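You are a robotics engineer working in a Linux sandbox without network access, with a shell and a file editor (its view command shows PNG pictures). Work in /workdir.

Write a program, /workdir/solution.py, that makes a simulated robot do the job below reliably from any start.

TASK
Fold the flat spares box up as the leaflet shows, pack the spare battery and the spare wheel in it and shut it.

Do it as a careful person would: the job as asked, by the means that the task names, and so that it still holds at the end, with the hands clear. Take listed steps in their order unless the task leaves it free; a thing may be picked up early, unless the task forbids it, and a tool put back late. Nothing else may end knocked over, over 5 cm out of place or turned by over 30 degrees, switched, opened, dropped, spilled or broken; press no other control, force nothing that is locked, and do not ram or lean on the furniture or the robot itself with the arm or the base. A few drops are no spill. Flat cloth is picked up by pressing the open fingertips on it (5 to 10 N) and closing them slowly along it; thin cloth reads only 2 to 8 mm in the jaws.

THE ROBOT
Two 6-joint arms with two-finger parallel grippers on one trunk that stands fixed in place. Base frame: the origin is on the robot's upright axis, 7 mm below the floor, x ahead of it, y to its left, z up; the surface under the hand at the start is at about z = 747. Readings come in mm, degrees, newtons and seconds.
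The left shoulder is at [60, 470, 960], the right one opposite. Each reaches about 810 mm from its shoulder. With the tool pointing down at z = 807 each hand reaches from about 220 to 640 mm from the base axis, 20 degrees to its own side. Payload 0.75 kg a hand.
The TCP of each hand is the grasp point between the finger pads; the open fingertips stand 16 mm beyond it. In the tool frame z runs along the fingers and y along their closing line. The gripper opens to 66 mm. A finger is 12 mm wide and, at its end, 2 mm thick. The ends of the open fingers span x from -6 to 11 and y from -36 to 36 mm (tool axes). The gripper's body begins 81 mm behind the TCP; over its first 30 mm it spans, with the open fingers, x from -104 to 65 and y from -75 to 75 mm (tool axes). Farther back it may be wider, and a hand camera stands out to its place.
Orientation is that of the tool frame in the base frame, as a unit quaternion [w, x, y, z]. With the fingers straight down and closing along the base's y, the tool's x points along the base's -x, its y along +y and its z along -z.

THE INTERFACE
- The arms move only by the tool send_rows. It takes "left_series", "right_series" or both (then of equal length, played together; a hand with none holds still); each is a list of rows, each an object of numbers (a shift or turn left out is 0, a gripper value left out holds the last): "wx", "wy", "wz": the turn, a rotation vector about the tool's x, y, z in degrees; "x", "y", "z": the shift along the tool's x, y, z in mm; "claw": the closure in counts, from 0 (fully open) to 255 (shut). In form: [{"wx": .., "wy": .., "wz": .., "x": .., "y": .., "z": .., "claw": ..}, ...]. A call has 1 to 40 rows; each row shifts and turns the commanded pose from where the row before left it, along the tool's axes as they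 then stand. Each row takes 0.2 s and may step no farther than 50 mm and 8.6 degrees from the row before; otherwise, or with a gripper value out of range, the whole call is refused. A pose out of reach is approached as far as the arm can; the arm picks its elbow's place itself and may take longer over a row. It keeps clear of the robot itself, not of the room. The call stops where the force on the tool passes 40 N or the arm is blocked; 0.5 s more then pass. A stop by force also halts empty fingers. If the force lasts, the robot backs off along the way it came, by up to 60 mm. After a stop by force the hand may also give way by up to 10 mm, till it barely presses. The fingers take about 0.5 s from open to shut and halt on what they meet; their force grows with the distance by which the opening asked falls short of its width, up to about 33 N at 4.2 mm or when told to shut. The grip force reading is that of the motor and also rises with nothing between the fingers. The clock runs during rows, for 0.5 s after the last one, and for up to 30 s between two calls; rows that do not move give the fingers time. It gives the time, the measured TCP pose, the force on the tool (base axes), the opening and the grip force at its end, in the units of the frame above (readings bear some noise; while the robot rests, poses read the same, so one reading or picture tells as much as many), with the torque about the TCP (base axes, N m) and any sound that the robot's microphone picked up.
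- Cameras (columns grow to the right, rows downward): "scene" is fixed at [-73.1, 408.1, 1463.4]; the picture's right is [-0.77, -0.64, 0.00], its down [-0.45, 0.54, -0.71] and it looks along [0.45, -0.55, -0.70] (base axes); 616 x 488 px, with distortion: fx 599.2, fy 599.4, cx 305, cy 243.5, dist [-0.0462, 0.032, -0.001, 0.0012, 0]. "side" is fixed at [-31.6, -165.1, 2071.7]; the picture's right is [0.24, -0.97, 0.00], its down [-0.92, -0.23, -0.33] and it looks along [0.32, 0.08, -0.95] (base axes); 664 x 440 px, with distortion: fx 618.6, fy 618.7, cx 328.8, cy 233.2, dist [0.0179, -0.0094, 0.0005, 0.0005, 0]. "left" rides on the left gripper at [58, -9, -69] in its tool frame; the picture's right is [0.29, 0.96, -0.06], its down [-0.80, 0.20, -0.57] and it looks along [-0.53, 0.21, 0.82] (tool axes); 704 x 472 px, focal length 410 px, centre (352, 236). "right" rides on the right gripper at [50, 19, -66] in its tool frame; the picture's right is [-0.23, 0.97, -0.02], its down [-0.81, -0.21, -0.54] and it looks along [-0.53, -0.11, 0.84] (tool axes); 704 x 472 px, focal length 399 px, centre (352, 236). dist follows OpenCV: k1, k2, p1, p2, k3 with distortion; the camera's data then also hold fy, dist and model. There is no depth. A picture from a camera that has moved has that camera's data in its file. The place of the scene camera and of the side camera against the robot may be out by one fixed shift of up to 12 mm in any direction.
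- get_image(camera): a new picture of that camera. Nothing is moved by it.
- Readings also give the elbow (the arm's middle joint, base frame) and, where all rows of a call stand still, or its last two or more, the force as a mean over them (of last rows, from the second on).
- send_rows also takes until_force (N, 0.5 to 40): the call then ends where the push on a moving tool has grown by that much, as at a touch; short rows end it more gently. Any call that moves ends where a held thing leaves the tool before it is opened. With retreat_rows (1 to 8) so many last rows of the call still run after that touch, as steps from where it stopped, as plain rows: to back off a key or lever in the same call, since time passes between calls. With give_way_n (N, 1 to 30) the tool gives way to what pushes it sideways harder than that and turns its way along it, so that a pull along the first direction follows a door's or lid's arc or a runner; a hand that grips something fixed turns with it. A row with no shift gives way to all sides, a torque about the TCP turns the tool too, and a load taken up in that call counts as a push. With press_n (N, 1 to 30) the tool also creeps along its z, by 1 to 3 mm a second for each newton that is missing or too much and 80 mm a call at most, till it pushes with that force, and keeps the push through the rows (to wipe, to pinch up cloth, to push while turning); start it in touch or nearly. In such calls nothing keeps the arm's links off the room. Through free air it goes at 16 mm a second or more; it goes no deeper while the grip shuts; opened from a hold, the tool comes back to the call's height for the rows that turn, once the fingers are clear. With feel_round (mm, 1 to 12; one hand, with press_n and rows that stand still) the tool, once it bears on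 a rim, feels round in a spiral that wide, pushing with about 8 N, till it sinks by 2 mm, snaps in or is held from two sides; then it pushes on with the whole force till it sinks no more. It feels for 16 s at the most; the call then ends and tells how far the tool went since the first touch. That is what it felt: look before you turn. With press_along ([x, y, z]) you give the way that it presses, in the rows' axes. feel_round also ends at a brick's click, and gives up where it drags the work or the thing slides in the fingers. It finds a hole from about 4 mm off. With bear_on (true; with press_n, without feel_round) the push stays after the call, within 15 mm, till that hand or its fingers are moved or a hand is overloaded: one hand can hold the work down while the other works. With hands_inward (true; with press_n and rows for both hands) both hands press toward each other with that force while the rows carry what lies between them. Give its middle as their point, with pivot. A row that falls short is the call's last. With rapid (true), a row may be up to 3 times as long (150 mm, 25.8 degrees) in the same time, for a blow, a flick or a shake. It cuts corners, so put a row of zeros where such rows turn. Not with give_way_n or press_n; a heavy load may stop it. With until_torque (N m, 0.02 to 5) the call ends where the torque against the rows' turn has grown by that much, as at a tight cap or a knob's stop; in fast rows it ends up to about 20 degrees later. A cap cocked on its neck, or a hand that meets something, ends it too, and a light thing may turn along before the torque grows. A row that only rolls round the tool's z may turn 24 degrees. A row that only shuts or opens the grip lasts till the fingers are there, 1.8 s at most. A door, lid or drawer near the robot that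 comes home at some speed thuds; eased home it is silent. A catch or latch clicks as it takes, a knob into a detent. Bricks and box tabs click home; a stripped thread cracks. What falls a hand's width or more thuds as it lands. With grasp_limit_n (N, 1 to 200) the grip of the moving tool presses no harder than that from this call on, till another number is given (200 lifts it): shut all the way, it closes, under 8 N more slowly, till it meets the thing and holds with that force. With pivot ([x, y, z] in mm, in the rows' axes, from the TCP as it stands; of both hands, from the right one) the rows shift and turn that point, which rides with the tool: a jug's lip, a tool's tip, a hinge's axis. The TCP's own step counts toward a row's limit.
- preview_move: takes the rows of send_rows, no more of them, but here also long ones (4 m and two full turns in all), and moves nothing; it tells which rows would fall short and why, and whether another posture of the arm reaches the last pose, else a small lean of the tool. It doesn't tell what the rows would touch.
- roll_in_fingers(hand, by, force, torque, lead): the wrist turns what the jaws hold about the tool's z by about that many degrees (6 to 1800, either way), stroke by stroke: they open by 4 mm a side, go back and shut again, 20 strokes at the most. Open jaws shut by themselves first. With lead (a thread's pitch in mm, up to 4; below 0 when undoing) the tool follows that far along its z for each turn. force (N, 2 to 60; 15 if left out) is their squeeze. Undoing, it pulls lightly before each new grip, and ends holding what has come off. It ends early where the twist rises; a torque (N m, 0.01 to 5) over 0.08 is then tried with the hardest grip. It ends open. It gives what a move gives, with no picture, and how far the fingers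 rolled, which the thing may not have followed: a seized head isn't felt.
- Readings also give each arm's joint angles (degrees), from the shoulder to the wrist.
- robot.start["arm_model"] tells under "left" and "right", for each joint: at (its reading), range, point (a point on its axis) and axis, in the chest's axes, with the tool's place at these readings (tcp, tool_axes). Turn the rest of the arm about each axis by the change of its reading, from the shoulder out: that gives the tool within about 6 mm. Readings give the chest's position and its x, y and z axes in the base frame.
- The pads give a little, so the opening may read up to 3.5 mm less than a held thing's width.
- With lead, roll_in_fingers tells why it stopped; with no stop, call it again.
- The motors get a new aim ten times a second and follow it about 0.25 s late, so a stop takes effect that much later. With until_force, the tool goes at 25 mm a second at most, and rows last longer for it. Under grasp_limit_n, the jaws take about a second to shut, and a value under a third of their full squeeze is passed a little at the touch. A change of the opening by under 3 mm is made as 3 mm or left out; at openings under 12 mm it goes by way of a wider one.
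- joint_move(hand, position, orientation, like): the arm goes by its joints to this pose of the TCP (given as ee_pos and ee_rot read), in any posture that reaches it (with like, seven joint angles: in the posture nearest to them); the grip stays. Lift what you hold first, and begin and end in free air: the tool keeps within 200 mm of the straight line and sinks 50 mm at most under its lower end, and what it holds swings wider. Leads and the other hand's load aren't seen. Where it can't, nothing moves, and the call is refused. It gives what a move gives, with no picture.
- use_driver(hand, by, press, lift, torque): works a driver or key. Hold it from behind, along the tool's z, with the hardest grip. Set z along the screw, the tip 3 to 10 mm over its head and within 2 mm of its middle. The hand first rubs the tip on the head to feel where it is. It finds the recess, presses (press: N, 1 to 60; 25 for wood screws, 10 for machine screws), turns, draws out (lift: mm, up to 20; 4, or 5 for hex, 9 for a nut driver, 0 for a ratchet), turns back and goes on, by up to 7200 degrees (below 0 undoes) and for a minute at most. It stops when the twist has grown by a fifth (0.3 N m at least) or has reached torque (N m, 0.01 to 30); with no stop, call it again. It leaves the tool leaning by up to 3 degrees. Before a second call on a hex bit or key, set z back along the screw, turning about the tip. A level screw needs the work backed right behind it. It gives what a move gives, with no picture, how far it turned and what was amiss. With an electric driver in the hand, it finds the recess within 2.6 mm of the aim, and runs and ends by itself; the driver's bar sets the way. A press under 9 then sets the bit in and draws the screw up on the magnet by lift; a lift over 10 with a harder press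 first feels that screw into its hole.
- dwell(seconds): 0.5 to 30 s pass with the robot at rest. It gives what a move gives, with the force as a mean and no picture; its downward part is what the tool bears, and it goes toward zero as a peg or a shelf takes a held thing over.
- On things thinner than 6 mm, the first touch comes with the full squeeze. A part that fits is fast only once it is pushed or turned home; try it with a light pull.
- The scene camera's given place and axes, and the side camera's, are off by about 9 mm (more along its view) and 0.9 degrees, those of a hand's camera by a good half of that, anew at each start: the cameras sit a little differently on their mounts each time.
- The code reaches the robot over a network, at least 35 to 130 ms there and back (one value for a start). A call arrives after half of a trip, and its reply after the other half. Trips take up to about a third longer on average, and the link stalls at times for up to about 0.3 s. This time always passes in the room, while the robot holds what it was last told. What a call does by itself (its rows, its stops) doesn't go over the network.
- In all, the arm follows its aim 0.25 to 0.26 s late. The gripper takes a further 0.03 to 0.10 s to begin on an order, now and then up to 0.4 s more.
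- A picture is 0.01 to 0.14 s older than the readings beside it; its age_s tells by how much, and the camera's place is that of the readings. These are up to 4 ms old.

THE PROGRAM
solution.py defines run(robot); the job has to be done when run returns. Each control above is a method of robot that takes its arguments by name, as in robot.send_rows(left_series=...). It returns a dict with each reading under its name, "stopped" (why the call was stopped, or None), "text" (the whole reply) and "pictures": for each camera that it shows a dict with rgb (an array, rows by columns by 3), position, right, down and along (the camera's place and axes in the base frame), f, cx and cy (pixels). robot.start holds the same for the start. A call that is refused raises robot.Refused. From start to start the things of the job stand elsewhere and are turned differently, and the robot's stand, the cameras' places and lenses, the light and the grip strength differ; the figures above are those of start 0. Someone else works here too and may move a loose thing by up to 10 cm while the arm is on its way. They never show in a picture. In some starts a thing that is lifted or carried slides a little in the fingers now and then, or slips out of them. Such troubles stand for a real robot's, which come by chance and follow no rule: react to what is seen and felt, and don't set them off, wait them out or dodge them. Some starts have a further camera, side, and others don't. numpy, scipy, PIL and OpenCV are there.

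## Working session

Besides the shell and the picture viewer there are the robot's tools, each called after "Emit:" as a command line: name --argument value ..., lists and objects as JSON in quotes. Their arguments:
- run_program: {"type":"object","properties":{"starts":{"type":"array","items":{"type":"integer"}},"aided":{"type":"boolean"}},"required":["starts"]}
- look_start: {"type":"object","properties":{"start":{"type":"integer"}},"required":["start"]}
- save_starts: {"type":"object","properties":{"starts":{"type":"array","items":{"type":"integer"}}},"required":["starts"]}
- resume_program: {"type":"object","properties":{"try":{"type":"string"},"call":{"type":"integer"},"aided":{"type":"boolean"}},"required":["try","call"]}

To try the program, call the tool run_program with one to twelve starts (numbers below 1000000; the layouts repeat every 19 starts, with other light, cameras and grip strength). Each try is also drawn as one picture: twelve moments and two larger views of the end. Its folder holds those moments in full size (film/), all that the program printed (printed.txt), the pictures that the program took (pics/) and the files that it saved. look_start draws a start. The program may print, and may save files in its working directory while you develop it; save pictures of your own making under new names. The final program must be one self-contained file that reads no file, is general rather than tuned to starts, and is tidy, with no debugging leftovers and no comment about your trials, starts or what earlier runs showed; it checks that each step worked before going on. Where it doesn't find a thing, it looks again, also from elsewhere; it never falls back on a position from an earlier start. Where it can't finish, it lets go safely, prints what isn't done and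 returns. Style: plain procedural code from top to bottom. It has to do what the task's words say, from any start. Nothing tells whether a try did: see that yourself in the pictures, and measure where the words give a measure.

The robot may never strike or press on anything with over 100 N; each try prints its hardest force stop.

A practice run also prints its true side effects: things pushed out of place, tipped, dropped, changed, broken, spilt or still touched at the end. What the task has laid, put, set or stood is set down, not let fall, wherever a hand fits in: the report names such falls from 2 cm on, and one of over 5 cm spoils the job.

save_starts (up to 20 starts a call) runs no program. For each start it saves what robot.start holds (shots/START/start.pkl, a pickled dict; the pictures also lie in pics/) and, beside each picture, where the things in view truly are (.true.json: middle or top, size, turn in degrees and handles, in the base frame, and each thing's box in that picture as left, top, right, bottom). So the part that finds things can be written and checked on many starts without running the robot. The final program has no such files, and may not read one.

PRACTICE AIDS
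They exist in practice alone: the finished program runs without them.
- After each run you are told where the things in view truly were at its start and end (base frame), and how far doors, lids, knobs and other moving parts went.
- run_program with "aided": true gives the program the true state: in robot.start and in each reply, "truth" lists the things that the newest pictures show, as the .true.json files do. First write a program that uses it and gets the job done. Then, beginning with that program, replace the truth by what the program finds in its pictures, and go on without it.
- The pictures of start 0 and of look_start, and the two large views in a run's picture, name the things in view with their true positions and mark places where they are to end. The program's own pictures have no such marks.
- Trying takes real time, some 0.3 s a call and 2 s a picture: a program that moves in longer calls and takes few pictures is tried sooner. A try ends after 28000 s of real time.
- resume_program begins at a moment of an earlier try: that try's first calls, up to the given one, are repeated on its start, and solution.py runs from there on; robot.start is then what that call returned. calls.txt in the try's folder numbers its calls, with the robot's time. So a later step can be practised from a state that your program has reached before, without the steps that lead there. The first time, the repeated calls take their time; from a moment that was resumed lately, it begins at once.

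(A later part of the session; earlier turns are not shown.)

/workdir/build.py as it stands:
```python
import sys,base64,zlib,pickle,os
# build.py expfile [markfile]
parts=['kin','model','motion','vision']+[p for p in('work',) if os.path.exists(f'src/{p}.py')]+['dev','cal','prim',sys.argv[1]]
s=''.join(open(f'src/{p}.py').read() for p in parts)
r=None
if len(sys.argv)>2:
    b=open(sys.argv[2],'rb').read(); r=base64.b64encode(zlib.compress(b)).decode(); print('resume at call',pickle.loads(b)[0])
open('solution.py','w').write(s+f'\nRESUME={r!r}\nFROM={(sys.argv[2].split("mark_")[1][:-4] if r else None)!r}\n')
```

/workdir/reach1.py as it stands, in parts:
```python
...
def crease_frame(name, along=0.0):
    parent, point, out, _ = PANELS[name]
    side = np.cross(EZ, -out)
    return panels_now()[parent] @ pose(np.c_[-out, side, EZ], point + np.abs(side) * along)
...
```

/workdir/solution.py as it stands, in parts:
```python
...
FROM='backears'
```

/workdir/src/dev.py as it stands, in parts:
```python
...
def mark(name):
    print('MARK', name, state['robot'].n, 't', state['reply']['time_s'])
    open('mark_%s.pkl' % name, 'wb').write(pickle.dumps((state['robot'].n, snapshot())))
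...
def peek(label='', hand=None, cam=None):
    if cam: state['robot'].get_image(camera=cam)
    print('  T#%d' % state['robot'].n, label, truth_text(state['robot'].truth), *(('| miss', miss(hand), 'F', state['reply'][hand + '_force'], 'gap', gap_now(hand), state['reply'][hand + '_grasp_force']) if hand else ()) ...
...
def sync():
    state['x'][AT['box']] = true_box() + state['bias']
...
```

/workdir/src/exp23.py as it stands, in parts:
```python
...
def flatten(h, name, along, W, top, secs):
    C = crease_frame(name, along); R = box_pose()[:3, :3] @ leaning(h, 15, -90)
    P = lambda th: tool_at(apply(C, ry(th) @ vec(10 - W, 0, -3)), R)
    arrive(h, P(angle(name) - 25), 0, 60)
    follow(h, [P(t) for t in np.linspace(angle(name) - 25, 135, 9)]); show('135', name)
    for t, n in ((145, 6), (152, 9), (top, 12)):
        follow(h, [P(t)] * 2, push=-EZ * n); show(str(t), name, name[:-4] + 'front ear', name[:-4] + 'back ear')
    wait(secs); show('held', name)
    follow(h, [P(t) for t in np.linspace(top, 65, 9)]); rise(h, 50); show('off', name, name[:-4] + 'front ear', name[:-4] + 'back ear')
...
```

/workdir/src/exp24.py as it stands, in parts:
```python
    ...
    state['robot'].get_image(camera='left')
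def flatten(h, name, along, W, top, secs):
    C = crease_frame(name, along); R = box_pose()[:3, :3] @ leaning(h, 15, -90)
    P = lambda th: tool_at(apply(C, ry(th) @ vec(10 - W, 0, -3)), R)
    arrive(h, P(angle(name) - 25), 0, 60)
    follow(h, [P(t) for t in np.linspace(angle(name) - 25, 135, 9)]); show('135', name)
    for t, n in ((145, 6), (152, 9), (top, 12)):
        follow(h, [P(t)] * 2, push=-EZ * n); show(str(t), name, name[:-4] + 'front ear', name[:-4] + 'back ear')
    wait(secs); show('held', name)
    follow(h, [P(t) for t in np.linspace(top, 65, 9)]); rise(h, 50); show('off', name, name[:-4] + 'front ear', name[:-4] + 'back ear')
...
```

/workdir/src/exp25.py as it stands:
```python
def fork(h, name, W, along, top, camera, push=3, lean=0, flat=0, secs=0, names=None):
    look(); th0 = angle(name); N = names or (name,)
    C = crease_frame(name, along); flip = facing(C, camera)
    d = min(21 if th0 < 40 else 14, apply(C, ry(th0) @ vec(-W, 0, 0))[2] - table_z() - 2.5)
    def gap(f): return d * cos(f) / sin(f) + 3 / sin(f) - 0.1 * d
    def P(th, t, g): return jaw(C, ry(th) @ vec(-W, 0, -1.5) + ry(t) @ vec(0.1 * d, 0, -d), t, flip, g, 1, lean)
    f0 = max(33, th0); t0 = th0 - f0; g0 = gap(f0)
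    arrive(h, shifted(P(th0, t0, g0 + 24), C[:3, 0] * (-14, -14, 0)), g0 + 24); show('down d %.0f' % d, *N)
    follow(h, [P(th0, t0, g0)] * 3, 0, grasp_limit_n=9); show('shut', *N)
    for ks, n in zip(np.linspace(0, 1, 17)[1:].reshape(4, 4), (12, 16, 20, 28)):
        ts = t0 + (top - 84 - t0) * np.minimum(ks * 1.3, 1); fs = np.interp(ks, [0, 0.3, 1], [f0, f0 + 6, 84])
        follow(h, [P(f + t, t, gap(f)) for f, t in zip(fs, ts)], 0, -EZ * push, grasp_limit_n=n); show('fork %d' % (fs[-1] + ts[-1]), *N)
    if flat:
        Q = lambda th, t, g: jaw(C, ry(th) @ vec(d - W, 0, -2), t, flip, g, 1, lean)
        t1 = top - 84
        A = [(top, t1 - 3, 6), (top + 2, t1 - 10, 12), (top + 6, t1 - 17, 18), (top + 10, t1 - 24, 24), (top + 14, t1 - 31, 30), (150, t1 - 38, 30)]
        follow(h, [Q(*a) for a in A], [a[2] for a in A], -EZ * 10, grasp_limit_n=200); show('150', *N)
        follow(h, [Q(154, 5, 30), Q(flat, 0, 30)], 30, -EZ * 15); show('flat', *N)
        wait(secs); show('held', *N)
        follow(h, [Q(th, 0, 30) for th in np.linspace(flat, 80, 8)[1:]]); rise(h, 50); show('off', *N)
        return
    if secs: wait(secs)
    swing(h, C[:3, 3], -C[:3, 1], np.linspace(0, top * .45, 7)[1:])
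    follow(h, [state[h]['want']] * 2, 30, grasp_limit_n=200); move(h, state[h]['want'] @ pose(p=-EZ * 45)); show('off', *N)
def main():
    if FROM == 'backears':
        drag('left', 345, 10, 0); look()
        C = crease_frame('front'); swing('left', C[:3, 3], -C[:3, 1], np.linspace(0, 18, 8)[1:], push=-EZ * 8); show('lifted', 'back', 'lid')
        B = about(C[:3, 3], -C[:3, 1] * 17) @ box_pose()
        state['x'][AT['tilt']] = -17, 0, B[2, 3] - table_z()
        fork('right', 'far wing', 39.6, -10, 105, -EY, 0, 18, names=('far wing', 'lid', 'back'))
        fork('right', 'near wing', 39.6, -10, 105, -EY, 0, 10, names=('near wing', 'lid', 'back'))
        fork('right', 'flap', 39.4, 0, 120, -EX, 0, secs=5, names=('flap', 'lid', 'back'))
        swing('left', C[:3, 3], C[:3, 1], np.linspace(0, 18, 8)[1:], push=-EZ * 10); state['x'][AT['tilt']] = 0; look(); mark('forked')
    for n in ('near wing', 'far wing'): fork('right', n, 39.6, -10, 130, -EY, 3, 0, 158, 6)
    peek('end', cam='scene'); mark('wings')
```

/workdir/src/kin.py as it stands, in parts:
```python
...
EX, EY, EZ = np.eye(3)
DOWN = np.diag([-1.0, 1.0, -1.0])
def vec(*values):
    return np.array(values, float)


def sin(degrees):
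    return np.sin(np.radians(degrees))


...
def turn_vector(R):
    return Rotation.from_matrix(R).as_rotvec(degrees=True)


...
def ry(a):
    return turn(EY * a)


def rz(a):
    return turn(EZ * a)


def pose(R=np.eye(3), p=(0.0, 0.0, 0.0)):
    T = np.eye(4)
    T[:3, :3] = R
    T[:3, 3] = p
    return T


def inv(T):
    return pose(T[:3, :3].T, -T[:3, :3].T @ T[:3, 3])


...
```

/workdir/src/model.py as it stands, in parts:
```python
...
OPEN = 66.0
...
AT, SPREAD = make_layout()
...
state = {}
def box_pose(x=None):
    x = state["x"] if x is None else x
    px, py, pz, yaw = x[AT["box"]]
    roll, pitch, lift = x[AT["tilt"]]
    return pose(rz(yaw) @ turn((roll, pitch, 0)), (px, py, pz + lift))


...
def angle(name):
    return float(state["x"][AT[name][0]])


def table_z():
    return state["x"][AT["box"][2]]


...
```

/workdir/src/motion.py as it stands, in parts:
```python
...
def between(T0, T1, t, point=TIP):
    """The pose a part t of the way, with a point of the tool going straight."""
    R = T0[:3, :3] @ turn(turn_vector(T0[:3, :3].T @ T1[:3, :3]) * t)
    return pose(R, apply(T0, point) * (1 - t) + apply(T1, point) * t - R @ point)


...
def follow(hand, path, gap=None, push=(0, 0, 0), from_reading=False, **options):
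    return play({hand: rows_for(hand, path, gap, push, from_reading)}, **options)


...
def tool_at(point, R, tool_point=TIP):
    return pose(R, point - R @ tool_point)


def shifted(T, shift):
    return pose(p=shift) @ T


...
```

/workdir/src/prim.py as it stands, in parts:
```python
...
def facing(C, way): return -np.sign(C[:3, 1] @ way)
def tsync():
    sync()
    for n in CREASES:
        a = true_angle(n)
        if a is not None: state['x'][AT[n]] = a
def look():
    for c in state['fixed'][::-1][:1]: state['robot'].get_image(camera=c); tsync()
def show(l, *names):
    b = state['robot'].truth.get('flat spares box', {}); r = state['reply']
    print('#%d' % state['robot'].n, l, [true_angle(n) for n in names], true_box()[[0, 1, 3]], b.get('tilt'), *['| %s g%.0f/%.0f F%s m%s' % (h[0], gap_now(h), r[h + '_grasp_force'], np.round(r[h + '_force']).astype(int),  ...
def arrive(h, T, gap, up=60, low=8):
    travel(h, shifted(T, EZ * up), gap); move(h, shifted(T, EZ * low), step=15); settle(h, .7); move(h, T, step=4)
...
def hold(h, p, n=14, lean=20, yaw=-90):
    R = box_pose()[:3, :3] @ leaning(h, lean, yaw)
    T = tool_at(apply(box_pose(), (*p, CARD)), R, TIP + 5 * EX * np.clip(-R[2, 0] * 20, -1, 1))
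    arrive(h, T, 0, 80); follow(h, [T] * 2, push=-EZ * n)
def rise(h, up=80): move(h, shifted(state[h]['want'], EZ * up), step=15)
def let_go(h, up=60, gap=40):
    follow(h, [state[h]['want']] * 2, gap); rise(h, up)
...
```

```bash
cd /workdir && cat $(ls -d runs/* | tail -1)/out.txt | cut -c1-170
```

```text
#376 lifted [-2.2, -1.1] [343.8  18.6   0.5] 16 | l g9/21 F[ 6 -7  1] m[-2  0  0] | r g30/0 F[ 8 10 -1] m[ 3  0 -1]
#384 down d 21 [0.5, -1.1, -2.2] [343.6  18.6   0.3] 17 | l g9/20 F[ 7 -7  1] m[-2  0  0] | r g60/0 F[4 1 4] m[ 0  1 -1]
#385 shut [0.5, -1.1, -2.2] [343.6  18.6   0.3] 17 | l g9/21 F[ 6 -6  0] m[-2  0  0] | r g40/0 F[16  9 -2] m[0 1 0]
#386 fork 22 [26.6, -2.0, -2.7] [343.2  19.2   0. ] 17 | l g9/20 F[ 7 -5  1] m[-2  0  0] | r g25/8 F[14  6 -2] m[0 1 0]
#387 fork 54 [67.9, -2.0, -3.1] [344.6  19.6   0.9] 16 | l g9/21 F[ 6 -5  2] m[-2  0  0] | r g10/9 F[11  6 -2] m[-1  2 -1]
#388 fork 87 [92.0, -2.3, -2.9] [344.4  19.6   0.9] 17 | l g9/21 F[ 6 -6 -1] m[-2  0  0] | r g7/8 F[ 9  6 -4] m[-1  1 -2]
#389 fork 105 [95.6, -2.3, -2.6] [343.2  19.2   0. ] 17 | l g9/21 F[ 5 -5  0] m[-2  0  0] | r g6/6 F[ 9  6 -3] m[2 1 0]
#392 off [50.4, -0.9, -1.9] [343.6  19.6   0.3] 16 | l g9/21 F[ 5 -6  0] m[-2  0  0] | r g30/0 F[-15  -7  -1] m[ 0  1 -2]
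   #398 right hand out of reach, approached as far as the arm can: row 2 (row 2: the arm would mee
#398 down d 21 [0.4, -0.9, -1.9] [343.6  19.6   0.3] 16 | l g9/21 F[ 5 -5  0] m[-2  0  0] | r g60/0 F[0 2 4] m[0 0 0]
   #399 right hand out of reach, approached as far as the arm can: row 1 (row 1: the arm would mee
#399 shut [0.4, -0.9, -1.9] [343.6  19.6   0.3] 16 | l g9/21 F[ 5 -5  0] m[-2  0  0] | r g48/0 F[0 0 4] m[0 0 0]
#400 fork 22 [12.6, -2.0, -2.6] [347.2  20.8   1.9] 17 | l g9/22 F[ 6 -3  0] m[-1  1  0] | r g23/10 F[ -6 -11   0] m[ 2  0 -2]
#401 fork 54 [35.3, -2.2, -2.5] [347.2  20.8   1.9] 17 | l g9/21 F[ 5 -4 -1] m[-1  1  0] | r g18/12 F[-7 -7  0] m[ 1  0 -1]
#402 fork 87 [66.8, -2.7, -4.2] [347.6  21.    1.7] 16 | l g9/21 F[ 5 -4  0] m[-1  2  0] | r g6/21 F[-9 -8  0] m[ 0  0 -1]
#403 fork 105 [74.4, -1.9, -4.2] [348.4  21.    2.3] 15 | l g9/21 F[ 7 -5  3] m[ 0  1 -1] | r g5/21 F[-10  -9   2] m[-1 -1 -1]
#406 off [36.4, -2.1, -2.8] [347.8  21.    1.9] 16 | l g9/21 F[ 7 -5  2] m[ 0  1 -1] | r g30/0 F[ 1 -1 -7] m[1 1 0]
#413 down d 21 [0.1, -2.1, -2.8] [347.8  21.    1.9] 16 | l g9/21 F[ 7 -5  1] m[-1  1 -1] | r g59/0 F[3 1 4] m[ 0 -1  0]
#414 shut [0.0, -1.8, -2.4] [347.2  21.    1.9] 16 | l g9/21 F[ 6 -6  2] m[-1  1 -1] | r g40/0 F[ 1 -1  5] m[-2 -1  0]
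#415 fork 27 [41.4, 0.5, -4.0] [347.4  21.    2. ] 15 | l g9/21 F[ 6 -4  1] m[-1  2 -1] | r g18/6 F[-8 -6  0] m[-2 -1  0]
#416 fork 63 [87.4, 0.2, -2.9] [345.4  18.2   2.2] 15 | l g9/21 F[ 4 -8 -3] m[-3 -1 -1] | r g5/14 F[-6  1  0] m[-3  8  0]
#417 fork 102 [116.5, 0.4, -2.2] [344.8  18.    1.9] 16 | l g9/21 F[ 3 -7 -2] m[-4 -2  0] | r g3/18 F[-7 -5  1] m[-4  4 -3]
#418 fork 120 [122.7, 0.6, -2.2] [345.6  19.    2. ] 16 | l g9/21 F[ 4 -4 -1] m[-3  0 -1] | r g2/16 F[ -7 -11   2] m[-3 -1 -1]
#422 off [68.8, -0.8, -1.8] [346.   19.4   2. ] 16 | l g9/20 F[ 4 -5 -1] m[-2  0 -1] | r g30/0 F[ 0  0 -6] m[-2  0  0]
MARK forked 424 t 834.4
   #427 right hand out of reach, approached as far as the arm can: row 4 (row 4: the arm would mee
   #428 right hand out of reach, approached as far as the arm can: row 2 (row 2: the arm would mee
#428 down d 21 [36.4] [345.2  16.6   1.7] 0 | l g8/20 F[-8  9 13] m[-3  2 -2] | r g55/0 F[3 2 4] m[0 0 0]
   #429 right hand out of reach, approached as far as the arm can: row 1 (row 1: the arm would mee
#429 shut [36.4] [345.2  16.6   1.7] 0 | l g8/21 F[-6  8 13] m[-3  2 -2] | r g32/0 F[0 0 3] m[0 0 0]
   #430 right hand out of reach, approached as far as the arm can: row 1 (row 1: the arm would mee
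#430 fork 56 [36.8] [346.4  16.6   2.1] 0 | l g9/21 F[-5  9 13] m[-2  2 -2] | r g17/9 F[-1  0  6] m[0 0 0]
   #431 stopped in row 5 (right hand): the force on the tool passed its limit at 40 N (the reading
#431 fork 84 [53.1] [346.4  16.6   2.1] 0 | l g9/21 F[-2  3  4] m[0 0 0] | r g16/17 F[3 3 8] m[0 0 0]
#432 fork 113 [111.5] [347.   17.4   2.3] 0 | l g9/20 F[-2  2  4] m[1 1 0] | r g6/16 F[-4 -6 12] m[8 2 7]
#433 fork 130 [133.5] [345.2  16.8   1.2] 0 | l g8/21 F[-2  2  0] m[0 1 0] | r g2/21 F[-10  -6   6] m[3 2 4]
#434 150 [90.5] [350.6  17.6   4. ] 0 | l g9/21 F[-1  2  0] m[1 1 0] | r g31/1 F[ 6  5 -5] m[-1  1  0]
#435 flat [83.7] [350.6  17.6   4. ] 0 | l g9/21 F[-2  2  0] m[1 1 0] | r g31/0 F[ 5  5 -5] m[-3 -2 -2]
#436 held [83.1] [350.8  17.6   4.1] 0 | l g9/22 F[-2  2 -1] m[1 1 0] | r g31/0 F[ 6  7 -6] m[-3 -2 -2]
#438 off [68.8] [349.6  17.6   3.3] 0 | l g9/21 F[-1  3 -1] m[1 1 0] | r g30/0 F[-2 -2 -7] m[2 4 6]
#444 down d 14 [50.3] [349.   17.6   2.9] 0 | l g9/21 F[-2  3 -1] m[1 1 0] | r g38/0 F[0 0 4] m[ 0 -2  0]
#445 shut [50.3] [349.   17.6   2.9] 0 | l g9/22 F[-2  2  0] m[1 1 0] | r g18/0 F[ 1  0 -5] m[ 0 -1  2]
#446 fork 70 [69.4] [349.4  17.8   3.2] 0 | l g9/22 F[-1  2 -1] m[1 1 0] | r g10/10 F[ 8  6 -1] m[1 0 3]
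#447 fork 94 [93.2] [349.4  17.6   3.3] 0 | l g9/21 F[-2  2  0] m[1 1 0] | r g7/21 F[4 6 1] m[0 0 3]
#448 fork 118 [131.1] [350.   17.4   3.5] 0 | l g9/21 F[0 2 0] m[1 1 0] | r g2/20 F[0 3 6] m[-4  1 -2]
#449 fork 130 [134.7] [349.8  17.4   3.5] 0 | l g9/21 F[-2  2  0] m[1 1 0] | r g2/18 F[5 4 6] m[0 1 0]
#450 150 [91.6] [340.6  16.6  -1.5] 0 | l g9/20 F[-2  2  0] m[0 0 0] | r g30/1 F[-6 -5  3] m[-5 -6 -9]
#451 flat [83.9] [340.2  16.6  -1.7] 0 | l g9/21 F[-2  2  0] m[0 0 0] | r g30/1 F[-5 -4  5] m[ -5  -6 -10]
#452 held [83.8] [340.   16.6  -1.7] 0 | l g9/21 F[-2  1  0] m[0 0 0] | r g30/0 F[-5 -6  6] m[ -5  -6 -10]
#454 off [70.8] [341.6  16.4  -0.9] 0 | l g9/21 F[-2  3  0] m[0 0 0] | r g30/0 F[-1  0 -6] m[1 0 1]
  T#455 end box [342.0, 16.0, 736.0] -1.0 tilt 0 front 89.7, inner 89.0, rim 91.6, far wing 70.8, far side 89.5, near side 89.6, far back ear 85.3, flap 68.8, near back e
MARK wings 455 t 890.4
```

```bash
cd /workdir && grep -n "398\|427" runs/050_start10/calls.txt | cut -c1-400
cat > src/exp26.py <<'E'
import re
def prev(h, poses):
    at = state[h]['aim']; rows = []
    for T in poses:
        s = inv(at) @ T; at = T
        rows.append(dict(zip(("x", "y", "z", "wx", "wy", "wz"), map(float, [*s[:3, 3], *turn_vector(s[:3, :3])]))))
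    return state['robot'].preview_move(**{h + '_series': rows})
def main():
    h = 'right'; first = True
    for y in (-225, -100, -350):
      for tilt in (0, -33):
        o = []
        for z in (745, 780, 810, 840, 870, 900):
            R = ry(tilt) @ rz(90) @ DOWN
            xs = np.arange(380, 130, -7.0)
            r = prev(h, [tool_at(vec(380, y, 920), R)] + [tool_at(vec(x, y, z), R) for x in xs])
            if first: print(list(r), r['text'][:900]); first = False
            m = re.search(r'row (\d+): ([^;)\n]*)', r['text'])
            o.append((z, xs[int(m[1]) - 2], m[2][-40:]) if m else (z, r['text'][:100]))
        print(y, tilt, *o, sep='\n   ')
E
python3 build.py exp26 runs/049_start10/mark_backears.pkl
```

```text
202:202 427.4 s send_rows
398:398 792.8 s send_rows
427:427 840.2 s send_rows
resume at call 373
```

Emit:
resume_program --try "049_start10" --call 373 --aided true

```text
start 10: the program ran to its end; ended at 761 s after 36 calls; force stops 0; side effects: pit box front is still touched; pit box inner is still touched; picture: runs/051_start10/film.png
truly, at the start (base frame, mm): flat spares box middle [390.0, -187.0, 735.0], turned 179.0 degrees; spare battery middle [449.0, 105.0, 743.0], turned -31.0 degrees; flat spares box inside top [390.0, -189.0, 737.0], turned 179.0 degrees; spare wheel middle [343.0, 54.0, 743.0], turned -85.0 degrees; flat spares box right side middle [274.0, -185.0, 735.0], turned to 0.0 degrees (shut 90.0, open 0.0); flat spares box right front ear middle [276.0, -63.0, 735.0], turned to -0.0 degrees (shut 90.0, open 0.0); flat spares box front wall middle [392.0, -66.0, 735.0], turned to -0.0 degrees (shut 90.0, open 0.0); flat spares box wall top middle [392.0, -39.0, 735.0], turned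 to -0.0 degrees (shut 90.0, open 0.0); flat spares box right back ear middle [272.0, -305.0, 735.0], turned to 0.0 degrees (shut 90.0, open 0.0); flat spares box back wall middle [388.0, -308.0, 735.0], turned to -0.0 degrees (shut 90.0, open 0.0); flat spares box inner wall middle [392.0, -12.0, 735.0], turned to 0.0 degrees (shut 90.0, open 0.0); flat spares box left side middle [505.0, -189.0, 735.0], turned to 0.0 degrees (shut 90.0, open 0.0); flat spares box left front ear middle [507.0, -66.0, 735.0], turned to -0.0 degrees (shut 90.0, open 0.0); flat spares box left back ear middle [503.0, -309.0, 735.0], turned to 0.0 degrees (shut 90.0, open 0.0); flat spares box right lid wing middle [280.0, -425.0, 735.0], turned to 0.0 degrees (shut 90.0, open 0.0); flat spares box lid middle [386.0, -423.0, 735.0], turned to 0.0 degrees (shut 90.0, open 0.0)
truly, at the end (base frame, mm): flat spares box middle [348.0, 132.0, 736.0], turned -180.0 degrees; spare battery middle [443.0, 281.0, 743.0], turned 0.0 degrees; flat spares box inside top [348.0, 131.0, 737.0], turned -180.0 degrees; spare wheel middle [330.0, 280.0, 743.0], turned -83.0 degrees; flat spares box front wall middle [347.0, 229.0, 760.0], turned to 89.5 degrees (shut 90.0, open 0.0); flat spares box inner wall middle [347.0, 222.0, 760.0], turned to 88.9 degrees (shut 90.0, open 0.0); flat spares box wall top middle [347.0, 226.0, 783.0], turned to 91.7 degrees (shut 90.0, open 0.0); flat spares box left side middle [439.0, 132.0, 760.0], turned to 89.5 degrees (shut 90.0, open 0.0); flat spares box right side middle [256.0, 132.0, 760.0], turned to 89.6 degrees (shut 90.0, open 0.0); flat spares box left back ear middle [413.0, 37.0, 760.0], turned to 85.3 degrees (shut 90.0, open 0.0); flat spares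 box right back ear middle [283.0, 36.0, 760.0], turned to 84.6 degrees (shut 90.0, open 0.0); flat spares box lid middle [348.0, -104.0, 735.0], turned to 0.0 degrees (shut 90.0, open 0.0); flat spares box lid flap middle [349.0, -215.0, 736.0], turned to 0.1 degrees (shut 90.0, open 0.0); flat spares box back wall middle [348.0, 11.0, 736.0], turned to -0.1 degrees (shut 90.0, open 0.0); flat spares box left lid wing middle [454.0, -107.0, 736.0], turned to 0.5 degrees (shut 90.0, open 0.0); flat spares box right lid wing middle [242.0, -108.0, 736.0], turned to 0.4 degrees (shut 90.0, open 0.0)
truly, parts that move: flat spares box right side turns from 90 (shut) to 0 (open) degrees: 0 at the start, 0 to 89.6 on the way, 89.6 at the end; flat spares box right front ear turns from 90 (shut) to 0 (open) degrees: -0 at the start, -0 to -0 on the way, -0 at the end; flat spares box front wall turns from 90 (shut) to 0 (open) degrees: -0 at the start, -0 to 89.5 on the way, 89.5 at the end; flat spares box wall top turns from 90 (shut) to 0 (open) degrees: -0 at the start, -0 to 91.7 on the way, 91.7 at the end; flat spares box right back ear turns from 90 (shut) to 0 (open) degrees: 0 at the start, 0 to 84.6 on the way, 84.6 at the end; flat spares box back wall turns from 90 (shut) to 0 (open) degrees: -0 at the start, -0.1 to -0 on the way, -0.1 at the end; flat spares box inner wall turns from 90 (shut) to 0 (open) degrees: 0 at the start, 0 to 88.9 on the way, 88.9 at the end; flat spares box left side turns from 90 (shut) to 0 (open) degrees: 0 at the start, 0 to 89.5 on the way, 89.5 at the end
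```

```bash
cd /workdir && cat $(ls -d runs/* | tail -1)/out.txt | cut -c1-700
```

```text
['stopped', 'text', 'right hand would fall short', 'truth', 'pictures'] right hand would fall short: row 21, 22, 23, 24, 25, 26, 27, 28, 29, 30, 31, 32, 33, 34, 35, 36, 37 (row 21: the arm would meet the robot's body; short by 5.0 mm and 0.0 degrees; no clear posture reaches the last pose from here)
-225
   0
   (745, np.float64(247.0), "the arm would meet the robot's body")
   (780, np.float64(212.0), "the arm would meet the robot's body")
   (810, np.float64(198.0), "the arm would meet the robot's body")
   (840, 'every row is in reach')
   (870, 'every row is in reach')
   (900, 'every row is in reach')
-225
   -33
   (745, np.float64(296.0), "the arm would meet the robot's body")
   (780, np.float64(296.0), "the arm would meet the robot's body")
   (810, np.float64(233.0), "the arm would meet the robot's body")
   (840, np.float64(191.0), "the arm would meet the robot's body")
   (870, 'every row is in reach')
   (900, 'every row is in reach')
-100
   0
   (745, np.float64(247.0), "the arm would meet the robot's body")
   (780, np.float64(212.0), "the arm would meet the robot's body")
   (810, np.float64(198.0), "the arm would meet the robot's body")
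   (840, 'every row is in reach')
   (870, 'every row is in reach')
   (900, 'every row is in reach')
-100
   -33
   (745, np.float64(296.0), "the arm would meet the robot's body")
   (780, np.float64(296.0), "the arm would meet the robot's body")
   (810, np.float64(233.0), "the arm would meet the robot's body")
   (840, np.float64(191.0), "the arm would meet the robot's body")
   (870, 'every row is in reach')
   (900, 'every row is in reach')
-350
   0
   (745, np.float64(247.0), "the arm would meet the robot's body")
   (780, np.float64(212.0), "the arm would meet the robot's body")
   (810, np.float64(198.0), "the arm would meet the robot's body")
   (840, 'every row is in reach')
   (870, 'every row is in reach')
   (900, 'every row is in reach')
-350
   -33
   (745, np.float64(296.0), "the arm would meet the robot's body")
   (780, np.float64(296.0), "the arm would meet the robot's body")
   (810, np.float64(233.0), "the arm would meet the robot's body")
   (840, np.float64(191.0), "the arm would meet the robot's body")
   (870, np.float64(142.0), "the arm would meet the robot's body")
   (900, 'every row is in reach')
```

```bash
cd /workdir && python3 - <<'E'
s=open('src/exp25.py').read()
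f=s[:s.index('def main')]
a=f.index('    if flat:'); b=f.index('    if secs: wait')
f=f[:a]+f[b:]
e=open('src/exp24.py').read()
fl=e[e.index('def flatten'):e.index('def main')]
open('src/prim.py','a').write(f+fl)
E
cat > src/exp27.py <<'E'
def place(h, grip, x, y, yaw, pitch, push=8):
    B = box_pose(); state['x'][AT['box']] = x, y, table_z(), yaw; state['x'][AT['tilt']] = -pitch, 0, 98 * sin(pitch); G = box_pose()
    edge = vec(0, 98, 0)
    follow(h, [between(B, G, t, edge) @ grip for t in np.linspace(0, 1, 14)[1:]], push=-EZ * push); look(); show('placed', 'back', 'lid')
L = ('back', 'lid', 'flap', 'near wing', 'far wing', 'near back ear', 'far back ear')
def main():
    if FROM == 'backears':
        grip = inv(box_pose()) @ state['left']['want']
        place('left', grip, 318, 10, 0, 17, 3)
        fork('right', 'far wing', 39.6, -10, 112, -EY, 0, 18, names=('far wing', 'lid', 'back'))
        place('left', grip, 380, 10, 0, 17, 3)
        fork('right', 'near wing', 39.6, -10, 112, -EY, 0, 15, names=('near wing', 'lid', 'back'))
        fork('right', 'flap', 39.4, 0, 120, -EX, 0, secs=5, names=('flap', 'lid', 'back'))
        place('left', grip, 350, 100, 0, 0, 3); let_go('left'); look(); mark('forked')
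    hold('left', (0, -160), 14, 22)
    for n in ('near wing', 'far wing'): flatten('right', n, 15, 39.6, 157, 6)
    rise('left'); peek('end', cam='scene'); look(); mark('wings')
E
python3 build.py exp27 runs/049_start10/mark_backears.pkl
```

```text
resume at call 373
```

Emit:
resume_program --try "049_start10" --call 373 --aided true

```text
start 10: the program ran to its end; ended at 901 s after 90 calls; force stops 1, the hardest at 51 N; side effects: none; picture: runs/052_start10/film.png
truly, at the start (base frame, mm): flat spares box middle [390.0, -187.0, 735.0], turned 179.0 degrees; spare battery middle [449.0, 105.0, 743.0], turned -31.0 degrees; flat spares box inside top [390.0, -189.0, 737.0], turned 179.0 degrees; spare wheel middle [343.0, 54.0, 743.0], turned -85.0 degrees; flat spares box right side middle [274.0, -185.0, 735.0], turned to 0.0 degrees (shut 90.0, open 0.0); flat spares box right front ear middle [276.0, -63.0, 735.0], turned to -0.0 degrees (shut 90.0, open 0.0); flat spares box front wall middle [392.0, -66.0, 735.0], turned to -0.0 degrees (shut 90.0, open 0.0); flat spares box wall top middle [392.0, -39.0, 735.0], turned to -0.0 degrees (shut 90.0, open 0.0); flat spares box right back ear middle [272.0, -305.0, 735.0], turned to 0.0 degrees (shut 90.0, open 0.0); flat spares box back wall middle [388.0, -308.0, 735.0], turned to -0.0 degrees (shut 90.0, open 0.0); flat spares box inner wall middle [392.0, -12.0, 735.0], turned to 0.0 degrees (shut 90.0, open 0.0); flat spares box left side middle [505.0, -189.0, 735.0], turned to 0.0 degrees (shut 90.0, open 0.0); flat spares box left front ear middle [507.0, -66.0, 735.0], turned to -0.0 degrees (shut 90.0, open 0.0); flat spares box left back ear middle [503.0,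 -309.0, 735.0], turned to 0.0 degrees (shut 90.0, open 0.0); flat spares box right lid wing middle [280.0, -425.0, 735.0], turned to 0.0 degrees (shut 90.0, open 0.0); flat spares box lid middle [386.0, -423.0, 735.0], turned to 0.0 degrees (shut 90.0, open 0.0)
truly, at the end (base frame, mm): flat spares box middle [368.0, 112.0, 736.0], turned -172.0 degrees; spare battery middle [443.0, 281.0, 743.0], turned 0.0 degrees; flat spares box inside top [368.0, 111.0, 737.0], turned -172.0 degrees; spare wheel middle [330.0, 280.0, 743.0], turned -83.0 degrees; flat spares box lid middle [401.0, -122.0, 735.0], turned to 0.0 degrees (shut 90.0, open 0.0); flat spares box left lid wing middle [506.0, -110.0, 736.0], turned to 0.9 degrees (shut 90.0, open 0.0); flat spares box right back ear middle [317.0, 8.0, 760.0], turned to 84.6 degrees (shut 90.0, open 0.0); flat spares box lid flap middle [415.0, -219.0, 754.0], turned to 69.6 degrees (shut 90.0, open 0.0); flat spares box back wall middle [385.0, -7.0, 736.0], turned to -0.0 degrees (shut 90.0, open 0.0); flat spares box right lid wing middle [305.0, -139.0, 751.0], turned to 56.3 degrees (shut 90.0, open 0.0); flat spares box left back ear middle [445.0, 27.0, 760.0], turned to 85.3 degrees (shut 90.0, open 0.0); flat spares box right side middle [277.0, 99.0, 760.0], turned to 89.6 degrees (shut 90.0, open 0.0); flat spares box left side middle [459.0, 125.0, 760.0], turned to 89.5 degrees (shut 90.0, open 0.0); flat spares box wall top middle [355.0, 205.0, 784.0], turned to 90.3 degrees (shut 90.0, open 0.0); flat spares box inner wall middle [355.0, 201.0, 760.0], turned to 88.9 degrees (shut 90.0, open 0.0); flat spares box front wall middle [354.0, 208.0, 760.0], turned to 89.4 degrees (shut 90.0, open 0.0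)
truly, parts that move: flat spares box right side turns from 90 (shut) to 0 (open) degrees: 0 at the start, 0 to 89.6 on the way, 89.6 at the end; flat spares box right front ear turns from 90 (shut) to 0 (open) degrees: -0 at the start, -0 to -0 on the way, -0 at the end; flat spares box front wall turns from 90 (shut) to 0 (open) degrees: -0 at the start, -0 to 89.7 on the way, 89.4 at the end; flat spares box wall top turns from 90 (shut) to 0 (open) degrees: -0 at the start, -0 to 91.7 on the way, 90.3 at the end; flat spares box right back ear turns from 90 (shut) to 0 (open) degrees: 0 at the start, 0 to 84.6 on the way, 84.6 at the end; flat spares box back wall turns from 90 (shut) to 0 (open) degrees: -0 at the start, -3.9 to 0.1 on the way, -0 at the end; flat spares box inner wall turns from 90 (shut) to 0 (open) degrees: 0 at the start, 0 to 88.9 on the way, 88.9 at the end; flat spares box left side turns from 90 (shut) to 0 (open) degrees: 0 at the start, 0 to 89.5 on the way, 89.5 at the end
```

```bash
cd /workdir && cat $(ls -d runs/* | tail -1)/out.txt | cut -c1-150
```

```text
#375 placed [-2.1, -1.0] [318.4  15.6   0.3] 15 | l g9/21 F[-4  8  9] m[ 0  1 -1] | r g30/0 F[ 7  9 -1] m[ 3  0 -1]
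#381 down d 21 [0.5, -2.4, -3.9] [317.6  15.    0.2] 15 | l g9/21 F[-4  7  9] m[ 0  0 -1] | r g60/0 F[-12  -7   2] m[-1 -1 -3]
#382 shut [0.5, -2.1, -2.3] [314.8  14.   -1.2] 15 | l g9/22 F[-3  6  9] m[-1 -1 -1] | r g33/1 F[13  5 -5] m[ 3  0 -1]
#383 fork 25 [1.9, -1.0, -0.8] [312.   13.8  -2.5] 16 | l g9/21 F[-5  5  9] m[-2 -1 -1] | r g7/1 F[13  6 -2] m[4 1 2]
#384 fork 58 [0.9, -1.0, -2.0] [312.2  13.4  -2.3] 16 | l g9/21 F[-4  6  9] m[-2 -1 -1] | r g0/1 F[ 9  7 -2] m[1 1 1]
#385 fork 94 [0.9, -1.0, -2.0] [312.4  13.4  -2.2] 16 | l g9/21 F[-3  6  8] m[-2 -1 -1] | r g0/2 F[ 8  8 -3] m[2 1 0]
#386 fork 112 [0.9, -1.0, -2.0] [312.4  13.4  -2.2] 16 | l g9/20 F[-5  5  8] m[-2 -1 -1] | r g0/2 F[ 8  6 -2] m[1 1 0]
#389 off [0.9, -1.0, -2.0] [312.4  13.2  -2.2] 16 | l g9/21 F[-5  6  8] m[-2 -1 -1] | r g30/0 F[-2 -1 -5] m[ 2  3 -1]
#391 placed [-2.1, -1.0] [377.8  12.8  -0.2] 16 | l g9/21 F[-10   6   8] m[-2 -3 -1] | r g30/0 F[-3 -1 -6] m[3 2 0]
#399 down d 21 [0.5, -1.0, -2.1] [378.4  13.   -0.2] 16 | l g9/21 F[-8  5  8] m[-1 -3 -1] | r g60/0 F[1 2 4] m[-1 -1  1]
#400 shut [0.5, -1.0, -2.1] [378.8  13.    0. ] 16 | l g9/20 F[-8  5  6] m[-1 -3 -1] | r g40/0 F[0 2 4] m[-1 -1  0]
#401 fork 25 [20.6, -1.9, -2.3] [381.8  14.8   0.6] 16 | l g9/21 F[-8  8  9] m[ 1 -1 -1] | r g22/10 F[ -5 -10   1] m[ 0 -1 -1]
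#402 fork 58 [49.8, -2.6, -2.6] [381.4  15.    0.2] 17 | l g9/21 F[-7  6  6] m[ 1  0 -1] | r g16/12 F[-6 -7  0] m[ 0 -1 -1]
#403 fork 94 [93.0, -1.8, -3.1] [379.4  15.   -1.1] 16 | l g9/20 F[-7  5  6] m[ 1  0 -1] | r g7/15 F[-8 -4  0] m[0 1 1]
#404 fork 112 [109.4, -1.4, -2.8] [378.8  14.4  -1.1] 16 | l g9/21 F[-6  4  6] m[ 1 -1 -1] | r g3/22 F[-7 -3  1] m[0 0 1]
#407 off [56.0, -2.7, -2.7] [379.8  14.4  -0.5] 16 | l g9/21 F[-6  5  7] m[ 1 -1 -1] | r g30/0 F[ 0  0 -6] m[ 0 -1  0]
#412 down d 21 [0.1, -2.7, -2.7] [380.2  14.4  -0.5] 16 | l g9/21 F[-8  5  6] m[ 1 -1 -1] | r g60/0 F[ 2 -1  5] m[0 1 0]
#413 shut [0.0, -1.8, -2.4] [380.4  14.4  -0.3] 16 | l g9/21 F[-6  5  9] m[ 1 -1 -1] | r g37/1 F[ 1 -2  2] m[-1 -1 -1]
#414 fork 27 [48.0, 0.7, -3.5] [380.4  14.4  -0.3] 15 | l g9/21 F[-6  4  6] m[ 1 -1 -1] | r g14/7 F[-7 -3  1] m[0 1 0]
#415 fork 63 [83.9, 0.6, -2.3] [379.2  13.   -0.6] 15 | l g9/21 F[-5  1  4] m[ 0 -2 -1] | r g6/14 F[-8 -2  0] m[-2  7 -1]
#416 fork 102 [112.6, 1.0, -1.5] [377.8  11.4  -0.5] 15 | l g9/21 F[-5  1  5] m[-2 -4 -1] | r g3/14 F[-7 -6  1] m[-3  3 -1]
#417 fork 120 [121.9, 1.1, -1.6] [379.2  12.4  -0.2] 15 | l g9/21 F[-6  4  8] m[-1 -3 -1] | r g2/13 F[ -8 -14   3] m[ 0 -1  0]
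#421 off [69.7, -1.0, -2.1] [379.6  13.   -0.2] 15 | l g9/22 F[-6  3  6] m[ 0 -3 -1] | r g30/0 F[-2  0 -5] m[ 0  1 -1]
#423 placed [0.1, 0.0] [349.8 104.6   0.8] 0 | l g9/21 F[ 6 -6 -7] m[-1 -1 -1] | r g30/0 F[-1  0 -7] m[0 1 0]
MARK forked 426 t 838.0
   #439 right hand out of reach, approached as far as the arm can: row 2 (row 2: the arm would mee
   #440 right hand out of reach, approached as far as the arm can: row 1 (row 1: the arm would mee
#440 135 [51.6] [350.8 105.    0.6] 0 | l g0/16 F[ 0  1 19] m[2 1 0] | r g0/17 F[-10 -13  13] m[0 0 0]
   #441 right hand out of reach, approached as far as the arm can: row 1 (row 1: the arm would mee
#441 145 [52.6, None, 84.6] [353.8 106.    0. ] 0 | l g0/16 F[-3  7 18] m[4 1 0] | r g0/16 F[-17 -16  14] m[0 0 0]
   #442 stopped in row 3 (right hand): the force on the tool passed its limit at 51 N (the reading
#442 152 [71.0, None, 84.6] [362.4 109.8   0.2] 0 | l g0/16 F[ 4 -6  3] m[0 0 0] | r g0/0 F[ 4 10 -5] m[0 0 0]
#443 157 [70.4, None, 84.6] [365.6 114.2   8.1] 0 | l g0/17 F[ 4 -4  0] m[0 0 0] | r g0/0 F[-6 -6  2] m[-3 -3  4]
#444 held [64.4] [366.8 114.6   9. ] 0 | l g0/17 F[ 3 -4  0] m[0 0 0] | r g0/0 F[-6 -6  3] m[-2 -3  4]
#446 off [56.3, None, 84.6] [366.8 114.8   8.9] 0 | l g0/17 F[ 4 -5  0] m[0 0 0] | r g0/0 F[-1 -2 -7] m[ 0  6 13]
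#454 135 [0.9] [367.6 112.    8.1] 0 | l g0/17 F[ 3 -4 -1] m[ 0 -1  0] | r g0/0 F[10  7 -6] m[ -6  -7 -14]
#455 145 [0.9, None, 85.3] [367.6 112.    8.1] 0 | l g0/17 F[ 3 -5 -1] m[ 0 -1  0] | r g0/0 F[ 8  5 -2] m[ -7  -9 -14]
#456 152 [0.9, None, 85.3] [367.6 112.    8.1] 0 | l g0/17 F[ 3 -5  0] m[ 0 -1  0] | r g0/0 F[ 7  3 18] m[ -7 -10 -14]
#457 157 [0.9, None, 85.3] [367.6 112.    8.1] 0 | l g0/16 F[ 4 -5  0] m[ 0 -1  0] | r g0/0 F[ 4 -1 21] m[ -5 -10 -12]
#458 held [0.9] [367.6 112.    8.1] 0 | l g0/16 F[ 4 -4 -1] m[ 0 -1  0] | r g0/0 F[ 4 -1 22] m[ -6 -10 -12]
#460 off [0.9, None, 85.3] [368.  112.    8.2] 0 | l g0/17 F[ 3 -4  0] m[ 0 -1  0] | r g0/0 F[-2 -1 -6] m[ -4  -4 -13]
  T#462 end box [368.0, 112.0, 736.0] 8.0 tilt 0 near back ear 84.6, flap 69.6, near wing 56.3, far back ear 85.3, near side 89.6, far side 89.5, rim 
MARK wings 463 t 900.3
```

```bash
cd /workdir && python3 - <<'E'
s=open('src/prim.py').read()
s=s.replace("""    C = crease_frame(name, along); flip = facing(C, camera)
    d = min(21 if""","""    C = crease_frame(name, along); flip = facing(C, camera)
    if not push: C = C @ pose(p=-EZ * 8)
    d = min(21 if""")
s=s.replace("""    arrive(h, shifted(P(th0, t0, g0 + 24), C[:3, 0] * (-14, -14, 0)), g0 + 24); show('down d %.0f' % d, *N)
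""","""    if push: arrive(h, shifted(P(th0, t0, g0 + 14), C[:3, 0] * -7), g0 + 14)
    else: arrive(h, shifted(P(th0, t0, 2 * g0 - OPEN), C[:3, 0] * -3), OPEN, 70, 25)
    show('down d %.0f' % d, *N)
    if not push: gs = np.linspace(OPEN, g0 + 4, 4)[1:]; follow(h, [P(th0, t0, 2 * g0 - g) for g in gs], gs)
""")
s=s.replace("""def tsync():
    sync()
""","""def tsync():
    sync()
    T = state['robot'].truth
    if state['x'][AT['tilt'][0]] and 'flat spares box back wall' in T:
        a = np.degrees(np.arcsin((T['flat spares box back wall']['pivot'][2] - 735.5) / 194.6)); state['x'][AT['tilt']] = -a, 0, 98 * sin(a)
""")
open('src/prim.py','w').write(s)
s=open('src/exp27.py').read()
s=s.replace("318, 10, 0, 17","320, 10, 0, 25").replace("380, 10, 0, 17","360, 10, 0, 25").replace("-10, 112,","-10, 130,").replace("350, 100","360, 100")
open('src/exp27.py','w').write(s)
s=open('src/prim.py').read()
s=s.replace("arrive(h, P(angle(name) - 25), 0, 60)","arrive(h, P(angle(name) - 25), 0, 60)")
open('src/prim.py','w').write(s)
E
python3 build.py exp27 runs/049_start10/mark_backears.pkl
```

```text
resume at call 373
```

Emit:
resume_program --try "049_start10" --call 373 --aided true

```text
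start 10: the program ran to its end; ended at 914 s after 97 calls; force stops 0; side effects: none; picture: runs/053_start10/film.png
truly, at the start (base frame, mm): flat spares box middle [390.0, -187.0, 735.0], turned 179.0 degrees; spare battery middle [449.0, 105.0, 743.0], turned -31.0 degrees; flat spares box inside top [390.0, -189.0, 737.0], turned 179.0 degrees; spare wheel middle [343.0, 54.0, 743.0], turned -85.0 degrees; flat spares box right side middle [274.0, -185.0, 735.0], turned to 0.0 degrees (shut 90.0, open 0.0); flat spares box right front ear middle [276.0, -63.0, 735.0], turned to -0.0 degrees (shut 90.0, open 0.0); flat spares box front wall middle [392.0, -66.0, 735.0], turned to -0.0 degrees (shut 90.0, open 0.0); flat spares box wall top middle [392.0, -39.0, 735.0], turned to -0.0 degrees (shut 90.0, open 0.0); flat spares box right back ear middle [272.0, -305.0, 735.0], turned to 0.0 degrees (shut 90.0, open 0.0); flat spares box back wall middle [388.0, -308.0, 735.0], turned to -0.0 degrees (shut 90.0, open 0.0); flat spares box inner wall middle [392.0, -12.0, 735.0], turned to 0.0 degrees (shut 90.0, open 0.0); flat spares box left side middle [505.0, -189.0, 735.0], turned to 0.0 degrees (shut 90.0, open 0.0); flat spares box left front ear middle [507.0, -66.0, 735.0], turned to -0.0 degrees (shut 90.0, open 0.0); flat spares box left back ear middle [503.0, -309.0, 735.0], turned to 0.0 degrees (shut 90.0, open 0.0); flat spares box right lid wing middle [280.0, -425.0, 735.0], turned to 0.0 degrees (shut 90.0, open 0.0); flat spares box lid middle [386.0, -423.0, 735.0], turned to 0.0 degrees (shut 90.0, open 0.0)
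truly, at the end (base frame, mm): flat spares box middle [359.0, 106.0, 736.0], turned -180.0 degrees; spare battery middle [443.0, 281.0, 743.0], turned 0.0 degrees; flat spares box inside top [359.0, 104.0, 737.0], turned -180.0 degrees; spare wheel middle [330.0, 280.0, 743.0], turned -83.0 degrees; flat spares box left lid wing middle [444.0, -133.0, 754.0], turned to 102.0 degrees (shut 90.0, open 0.0); flat spares box back wall middle [360.0, -15.0, 736.0], turned to -0.0 degrees (shut 90.0, open 0.0); flat spares box left back ear middle [424.0, 11.0, 760.0], turned to 85.3 degrees (shut 90.0, open 0.0); flat spares box right back ear middle [295.0, 10.0, 760.0], turned to 84.6 degrees (shut 90.0, open 0.0); flat spares box lid middle [360.0, -131.0, 735.0], turned to 0.0 degrees (shut 90.0, open 0.0); flat spares box right lid wing middle [275.0, -134.0, 754.0], turned to 93.9 degrees (shut 90.0, open 0.0); flat spares box lid flap middle [361.0, -228.0, 754.0], turned to 72.2 degrees (shut 90.0, open 0.0); flat spares box left side middle [451.0, 106.0, 760.0], turned to 89.5 degrees (shut 90.0, open 0.0); flat spares box right side middle [267.0, 105.0, 760.0], turned to 89.6 degrees (shut 90.0, open 0.0); flat spares box wall top middle [359.0, 199.0, 784.0], turned to 90.3 degrees (shut 90.0, open 0.0); flat spares box inner wall middle [359.0, 195.0, 760.0], turned to 88.9 degrees (shut 90.0, open 0.0); flat spares box front wall middle [359.0, 202.0, 760.0], turned to 89.4 degrees (shut 90.0, open 0.0)
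truly, parts that move: flat spares box right side turns from 90 (shut) to 0 (open) degrees: 0 at the start, 0 to 89.6 on the way, 89.6 at the end; flat spares box right front ear turns from 90 (shut) to 0 (open) degrees: -0 at the start, -0 to -0 on the way, -0 at the end; flat spares box front wall turns from 90 (shut) to 0 (open) degrees: -0 at the start, -0 to 89.8 on the way, 89.4 at the end; flat spares box wall top turns from 90 (shut) to 0 (open) degrees: -0 at the start, -0 to 91.7 on the way, 90.3 at the end; flat spares box right back ear turns from 90 (shut) to 0 (open) degrees: 0 at the start, 0 to 84.6 on the way, 84.6 at the end; flat spares box back wall turns from 90 (shut) to 0 (open) degrees: -0 at the start, -7.5 to -0 on the way, -0 at the end; flat spares box inner wall turns from 90 (shut) to 0 (open) degrees: 0 at the start, 0 to 89 on the way, 88.9 at the end; flat spares box left side turns from 90 (shut) to 0 (open) degrees: 0 at the start, 0 to 89.5 on the way, 89.5 at the end
```

```bash
cd /workdir && cat $(ls -d runs/* | tail -1)/out.txt | sed 's/| l [^|]*//' | cut -c1-150
```

```text
#375 placed [-2.4, -1.2] [321.4  15.8   1. ] 23 | r g30/0 F[ 7  9 -1] m[ 3  0 -1]
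#383 down d 21 [0.5, -2.7, -4.4] [321.2  14.    0.6] 23 | r g66/0 F[4 2 4] m[-1  2  2]
#385 shut [8.4, -3.3, -5.0] [319.8  13.8   0. ] 23 | r g26/5 F[10  3  0] m[1 1 2]
#386 fork 31 [50.4, -3.0, -6.0] [321.2  13.4   0.8] 22 | r g14/11 F[12  7  0] m[0 1 1]
#387 fork 70 [99.3, -4.6, -6.0] [325.   14.    3.2] 23 | r g3/16 F[ 8  8 -1] m[0 2 0]
#388 fork 111 [129.5, -5.3, -4.8] [323.4  13.8   2.2] 24 | r g3/14 F[ 7  9 -3] m[0 1 1]
#389 fork 130 [133.5, -4.7, -4.8] [321.2  12.8   1.4] 24 | r g2/14 F[ 8  7 -4] m[1 0 2]
#392 off [70.8, -2.4, -4.7] [321.2  12.8   1.4] 23 | r g30/0 F[-2  0 -6] m[1 1 1]
#394 placed [-4.3, -2.4] [356.2  13.8   0. ] 24 | r g30/0 F[-2 -1 -6] m[1 1 2]
#402 down d 21 [0.4, -4.2, -6.4] [356.8  13.8   0. ] 24 | r g66/0 F[1 1 5] m[1 0 1]
#404 shut [7.2, -4.5, -6.3] [358.4  14.    0.5] 23 | r g25/4 F[-2 -2  0] m[-1 -1  2]
#405 fork 30 [38.9, -3.8, -6.8] [358.4  13.8   0.3] 22 | r g19/9 F[ -7 -11   1] m[ 2 -1  0]
#406 fork 70 [90.4, -4.2, -6.6] [355.4  14.   -1.7] 22 | r g6/12 F[-7 -5  0] m[ 2  0 -1]
#407 fork 111 [129.9, -4.5, -5.2] [354.4  14.   -2.4] 23 | r g2/20 F[-9 -4  0] m[ 0  1 -2]
#408 fork 130 [133.5, -4.9, -5.2] [356.   14.   -1.3] 23 | r g2/21 F[-11  -6   2] m[-1  0  0]
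#411 off [71.0, -3.4, -4.1] [357.2  14.   -0.6] 23 | r g30/0 F[ 1 -1 -7] m[ 0  0 -1]
#419 down d 21 [0.1, -4.1, -5.7] [357.4  14.   -0.5] 23 | r g66/0 F[2 1 4] m[0 0 3]
#421 shut [7.9, -5.5, -6.3] [357.8  14.8  -0.6] 23 | r g28/5 F[-4 -7  3] m[ 0 -4  1]
#422 fork 27 [45.1, -4.2, -7.5] [358.2  14.6  -0.5] 23 | r g16/5 F[-8 -6  0] m[ 1 -1  2]
#423 fork 63 [80.4, -2.0, -6.1] [356.8  13.   -0.6] 21 | r g8/14 F[-7 -3 -1] m[-1  6  1]
#424 fork 102 [113.7, -1.5, -5.1] [356.2  12.   -0.6] 21 | r g4/21 F[-6 -3  0] m[-2  5  0]
#425 fork 120 [124.0, -1.5, -5.1] [356.2  12.2  -0.6] 21 | r g2/21 F[-7 -8  2] m[-1  1  1]
#429 off [72.3, -3.1, -4.6] [357.4  13.2  -0.3] 22 | r g30/0 F[-1  0 -6] m[0 0 2]
#431 placed [0.0, 0.0] [359.8 103.6   0.5] 0 | r g30/0 F[ 0  0 -7] m[0 0 3]
MARK forked 434 t 850.4
#447 135 [125.8] [360.2 103.6   0.5] 0 | r g0/16 F[-9 -6  6] m[-3  1  2]
#448 145 [139.9, None, 84.6] [360.2 103.6   0.5] 0 | r g0/16 F[-8 -5  8] m[-4  0 -1]
#449 152 [149.9, None, 84.6] [360.2 103.6   0.5] 0 | r g0/17 F[-7 -3  7] m[-4  0 -2]
#450 157 [157.3, None, 84.6] [360.2 103.6   0.5] 0 | r g0/16 F[-6 -3  9] m[-5 -2 -3]
#451 held [158.4] [359.8 103.6   0.5] 0 | r g0/16 F[-5 -2  8] m[-5 -2 -3]
#453 off [93.9, None, 84.6] [359.8 103.6   0.5] 0 | r g0/17 F[-1 -1 -7] m[-1 -1  0]
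#461 135 [122.0] [359.8 103.6   0.5] 0 | r g0/16 F[14  7 -1] m[ 6 -1  6]
#462 145 [139.5, None, 85.3] [360.  103.6   0.5] 0 | r g0/17 F[14  9  1] m[ 2 -2  4]
#463 152 [161.3, None, 85.3] [360.  103.6   0.5] 0 | r g0/16 F[6 3 6] m[-3 -3 -3]
#464 157 [172.0, None, 85.3] [359.8 103.6   0.5] 0 | r g0/17 F[6 4 8] m[-5 -4 -6]
#465 held [172.0] [359.8 103.6   0.5] 0 | r g0/16 F[7 3 8] m[-5 -4 -7]
#467 off [102.0, None, 85.3] [359.8 103.6   0.5] 0 | r g0/16 F[-2 -1 -6] m[-1 -1  2]
  T#469 end box [359.0, 106.0, 736.0] 0.0 tilt 0 far wing 102.0, far back ear 85.3, near back ear 84.6, near wing 93.9, flap 72.2, far side 89.5, near
MARK wings 470 t 914.1
```

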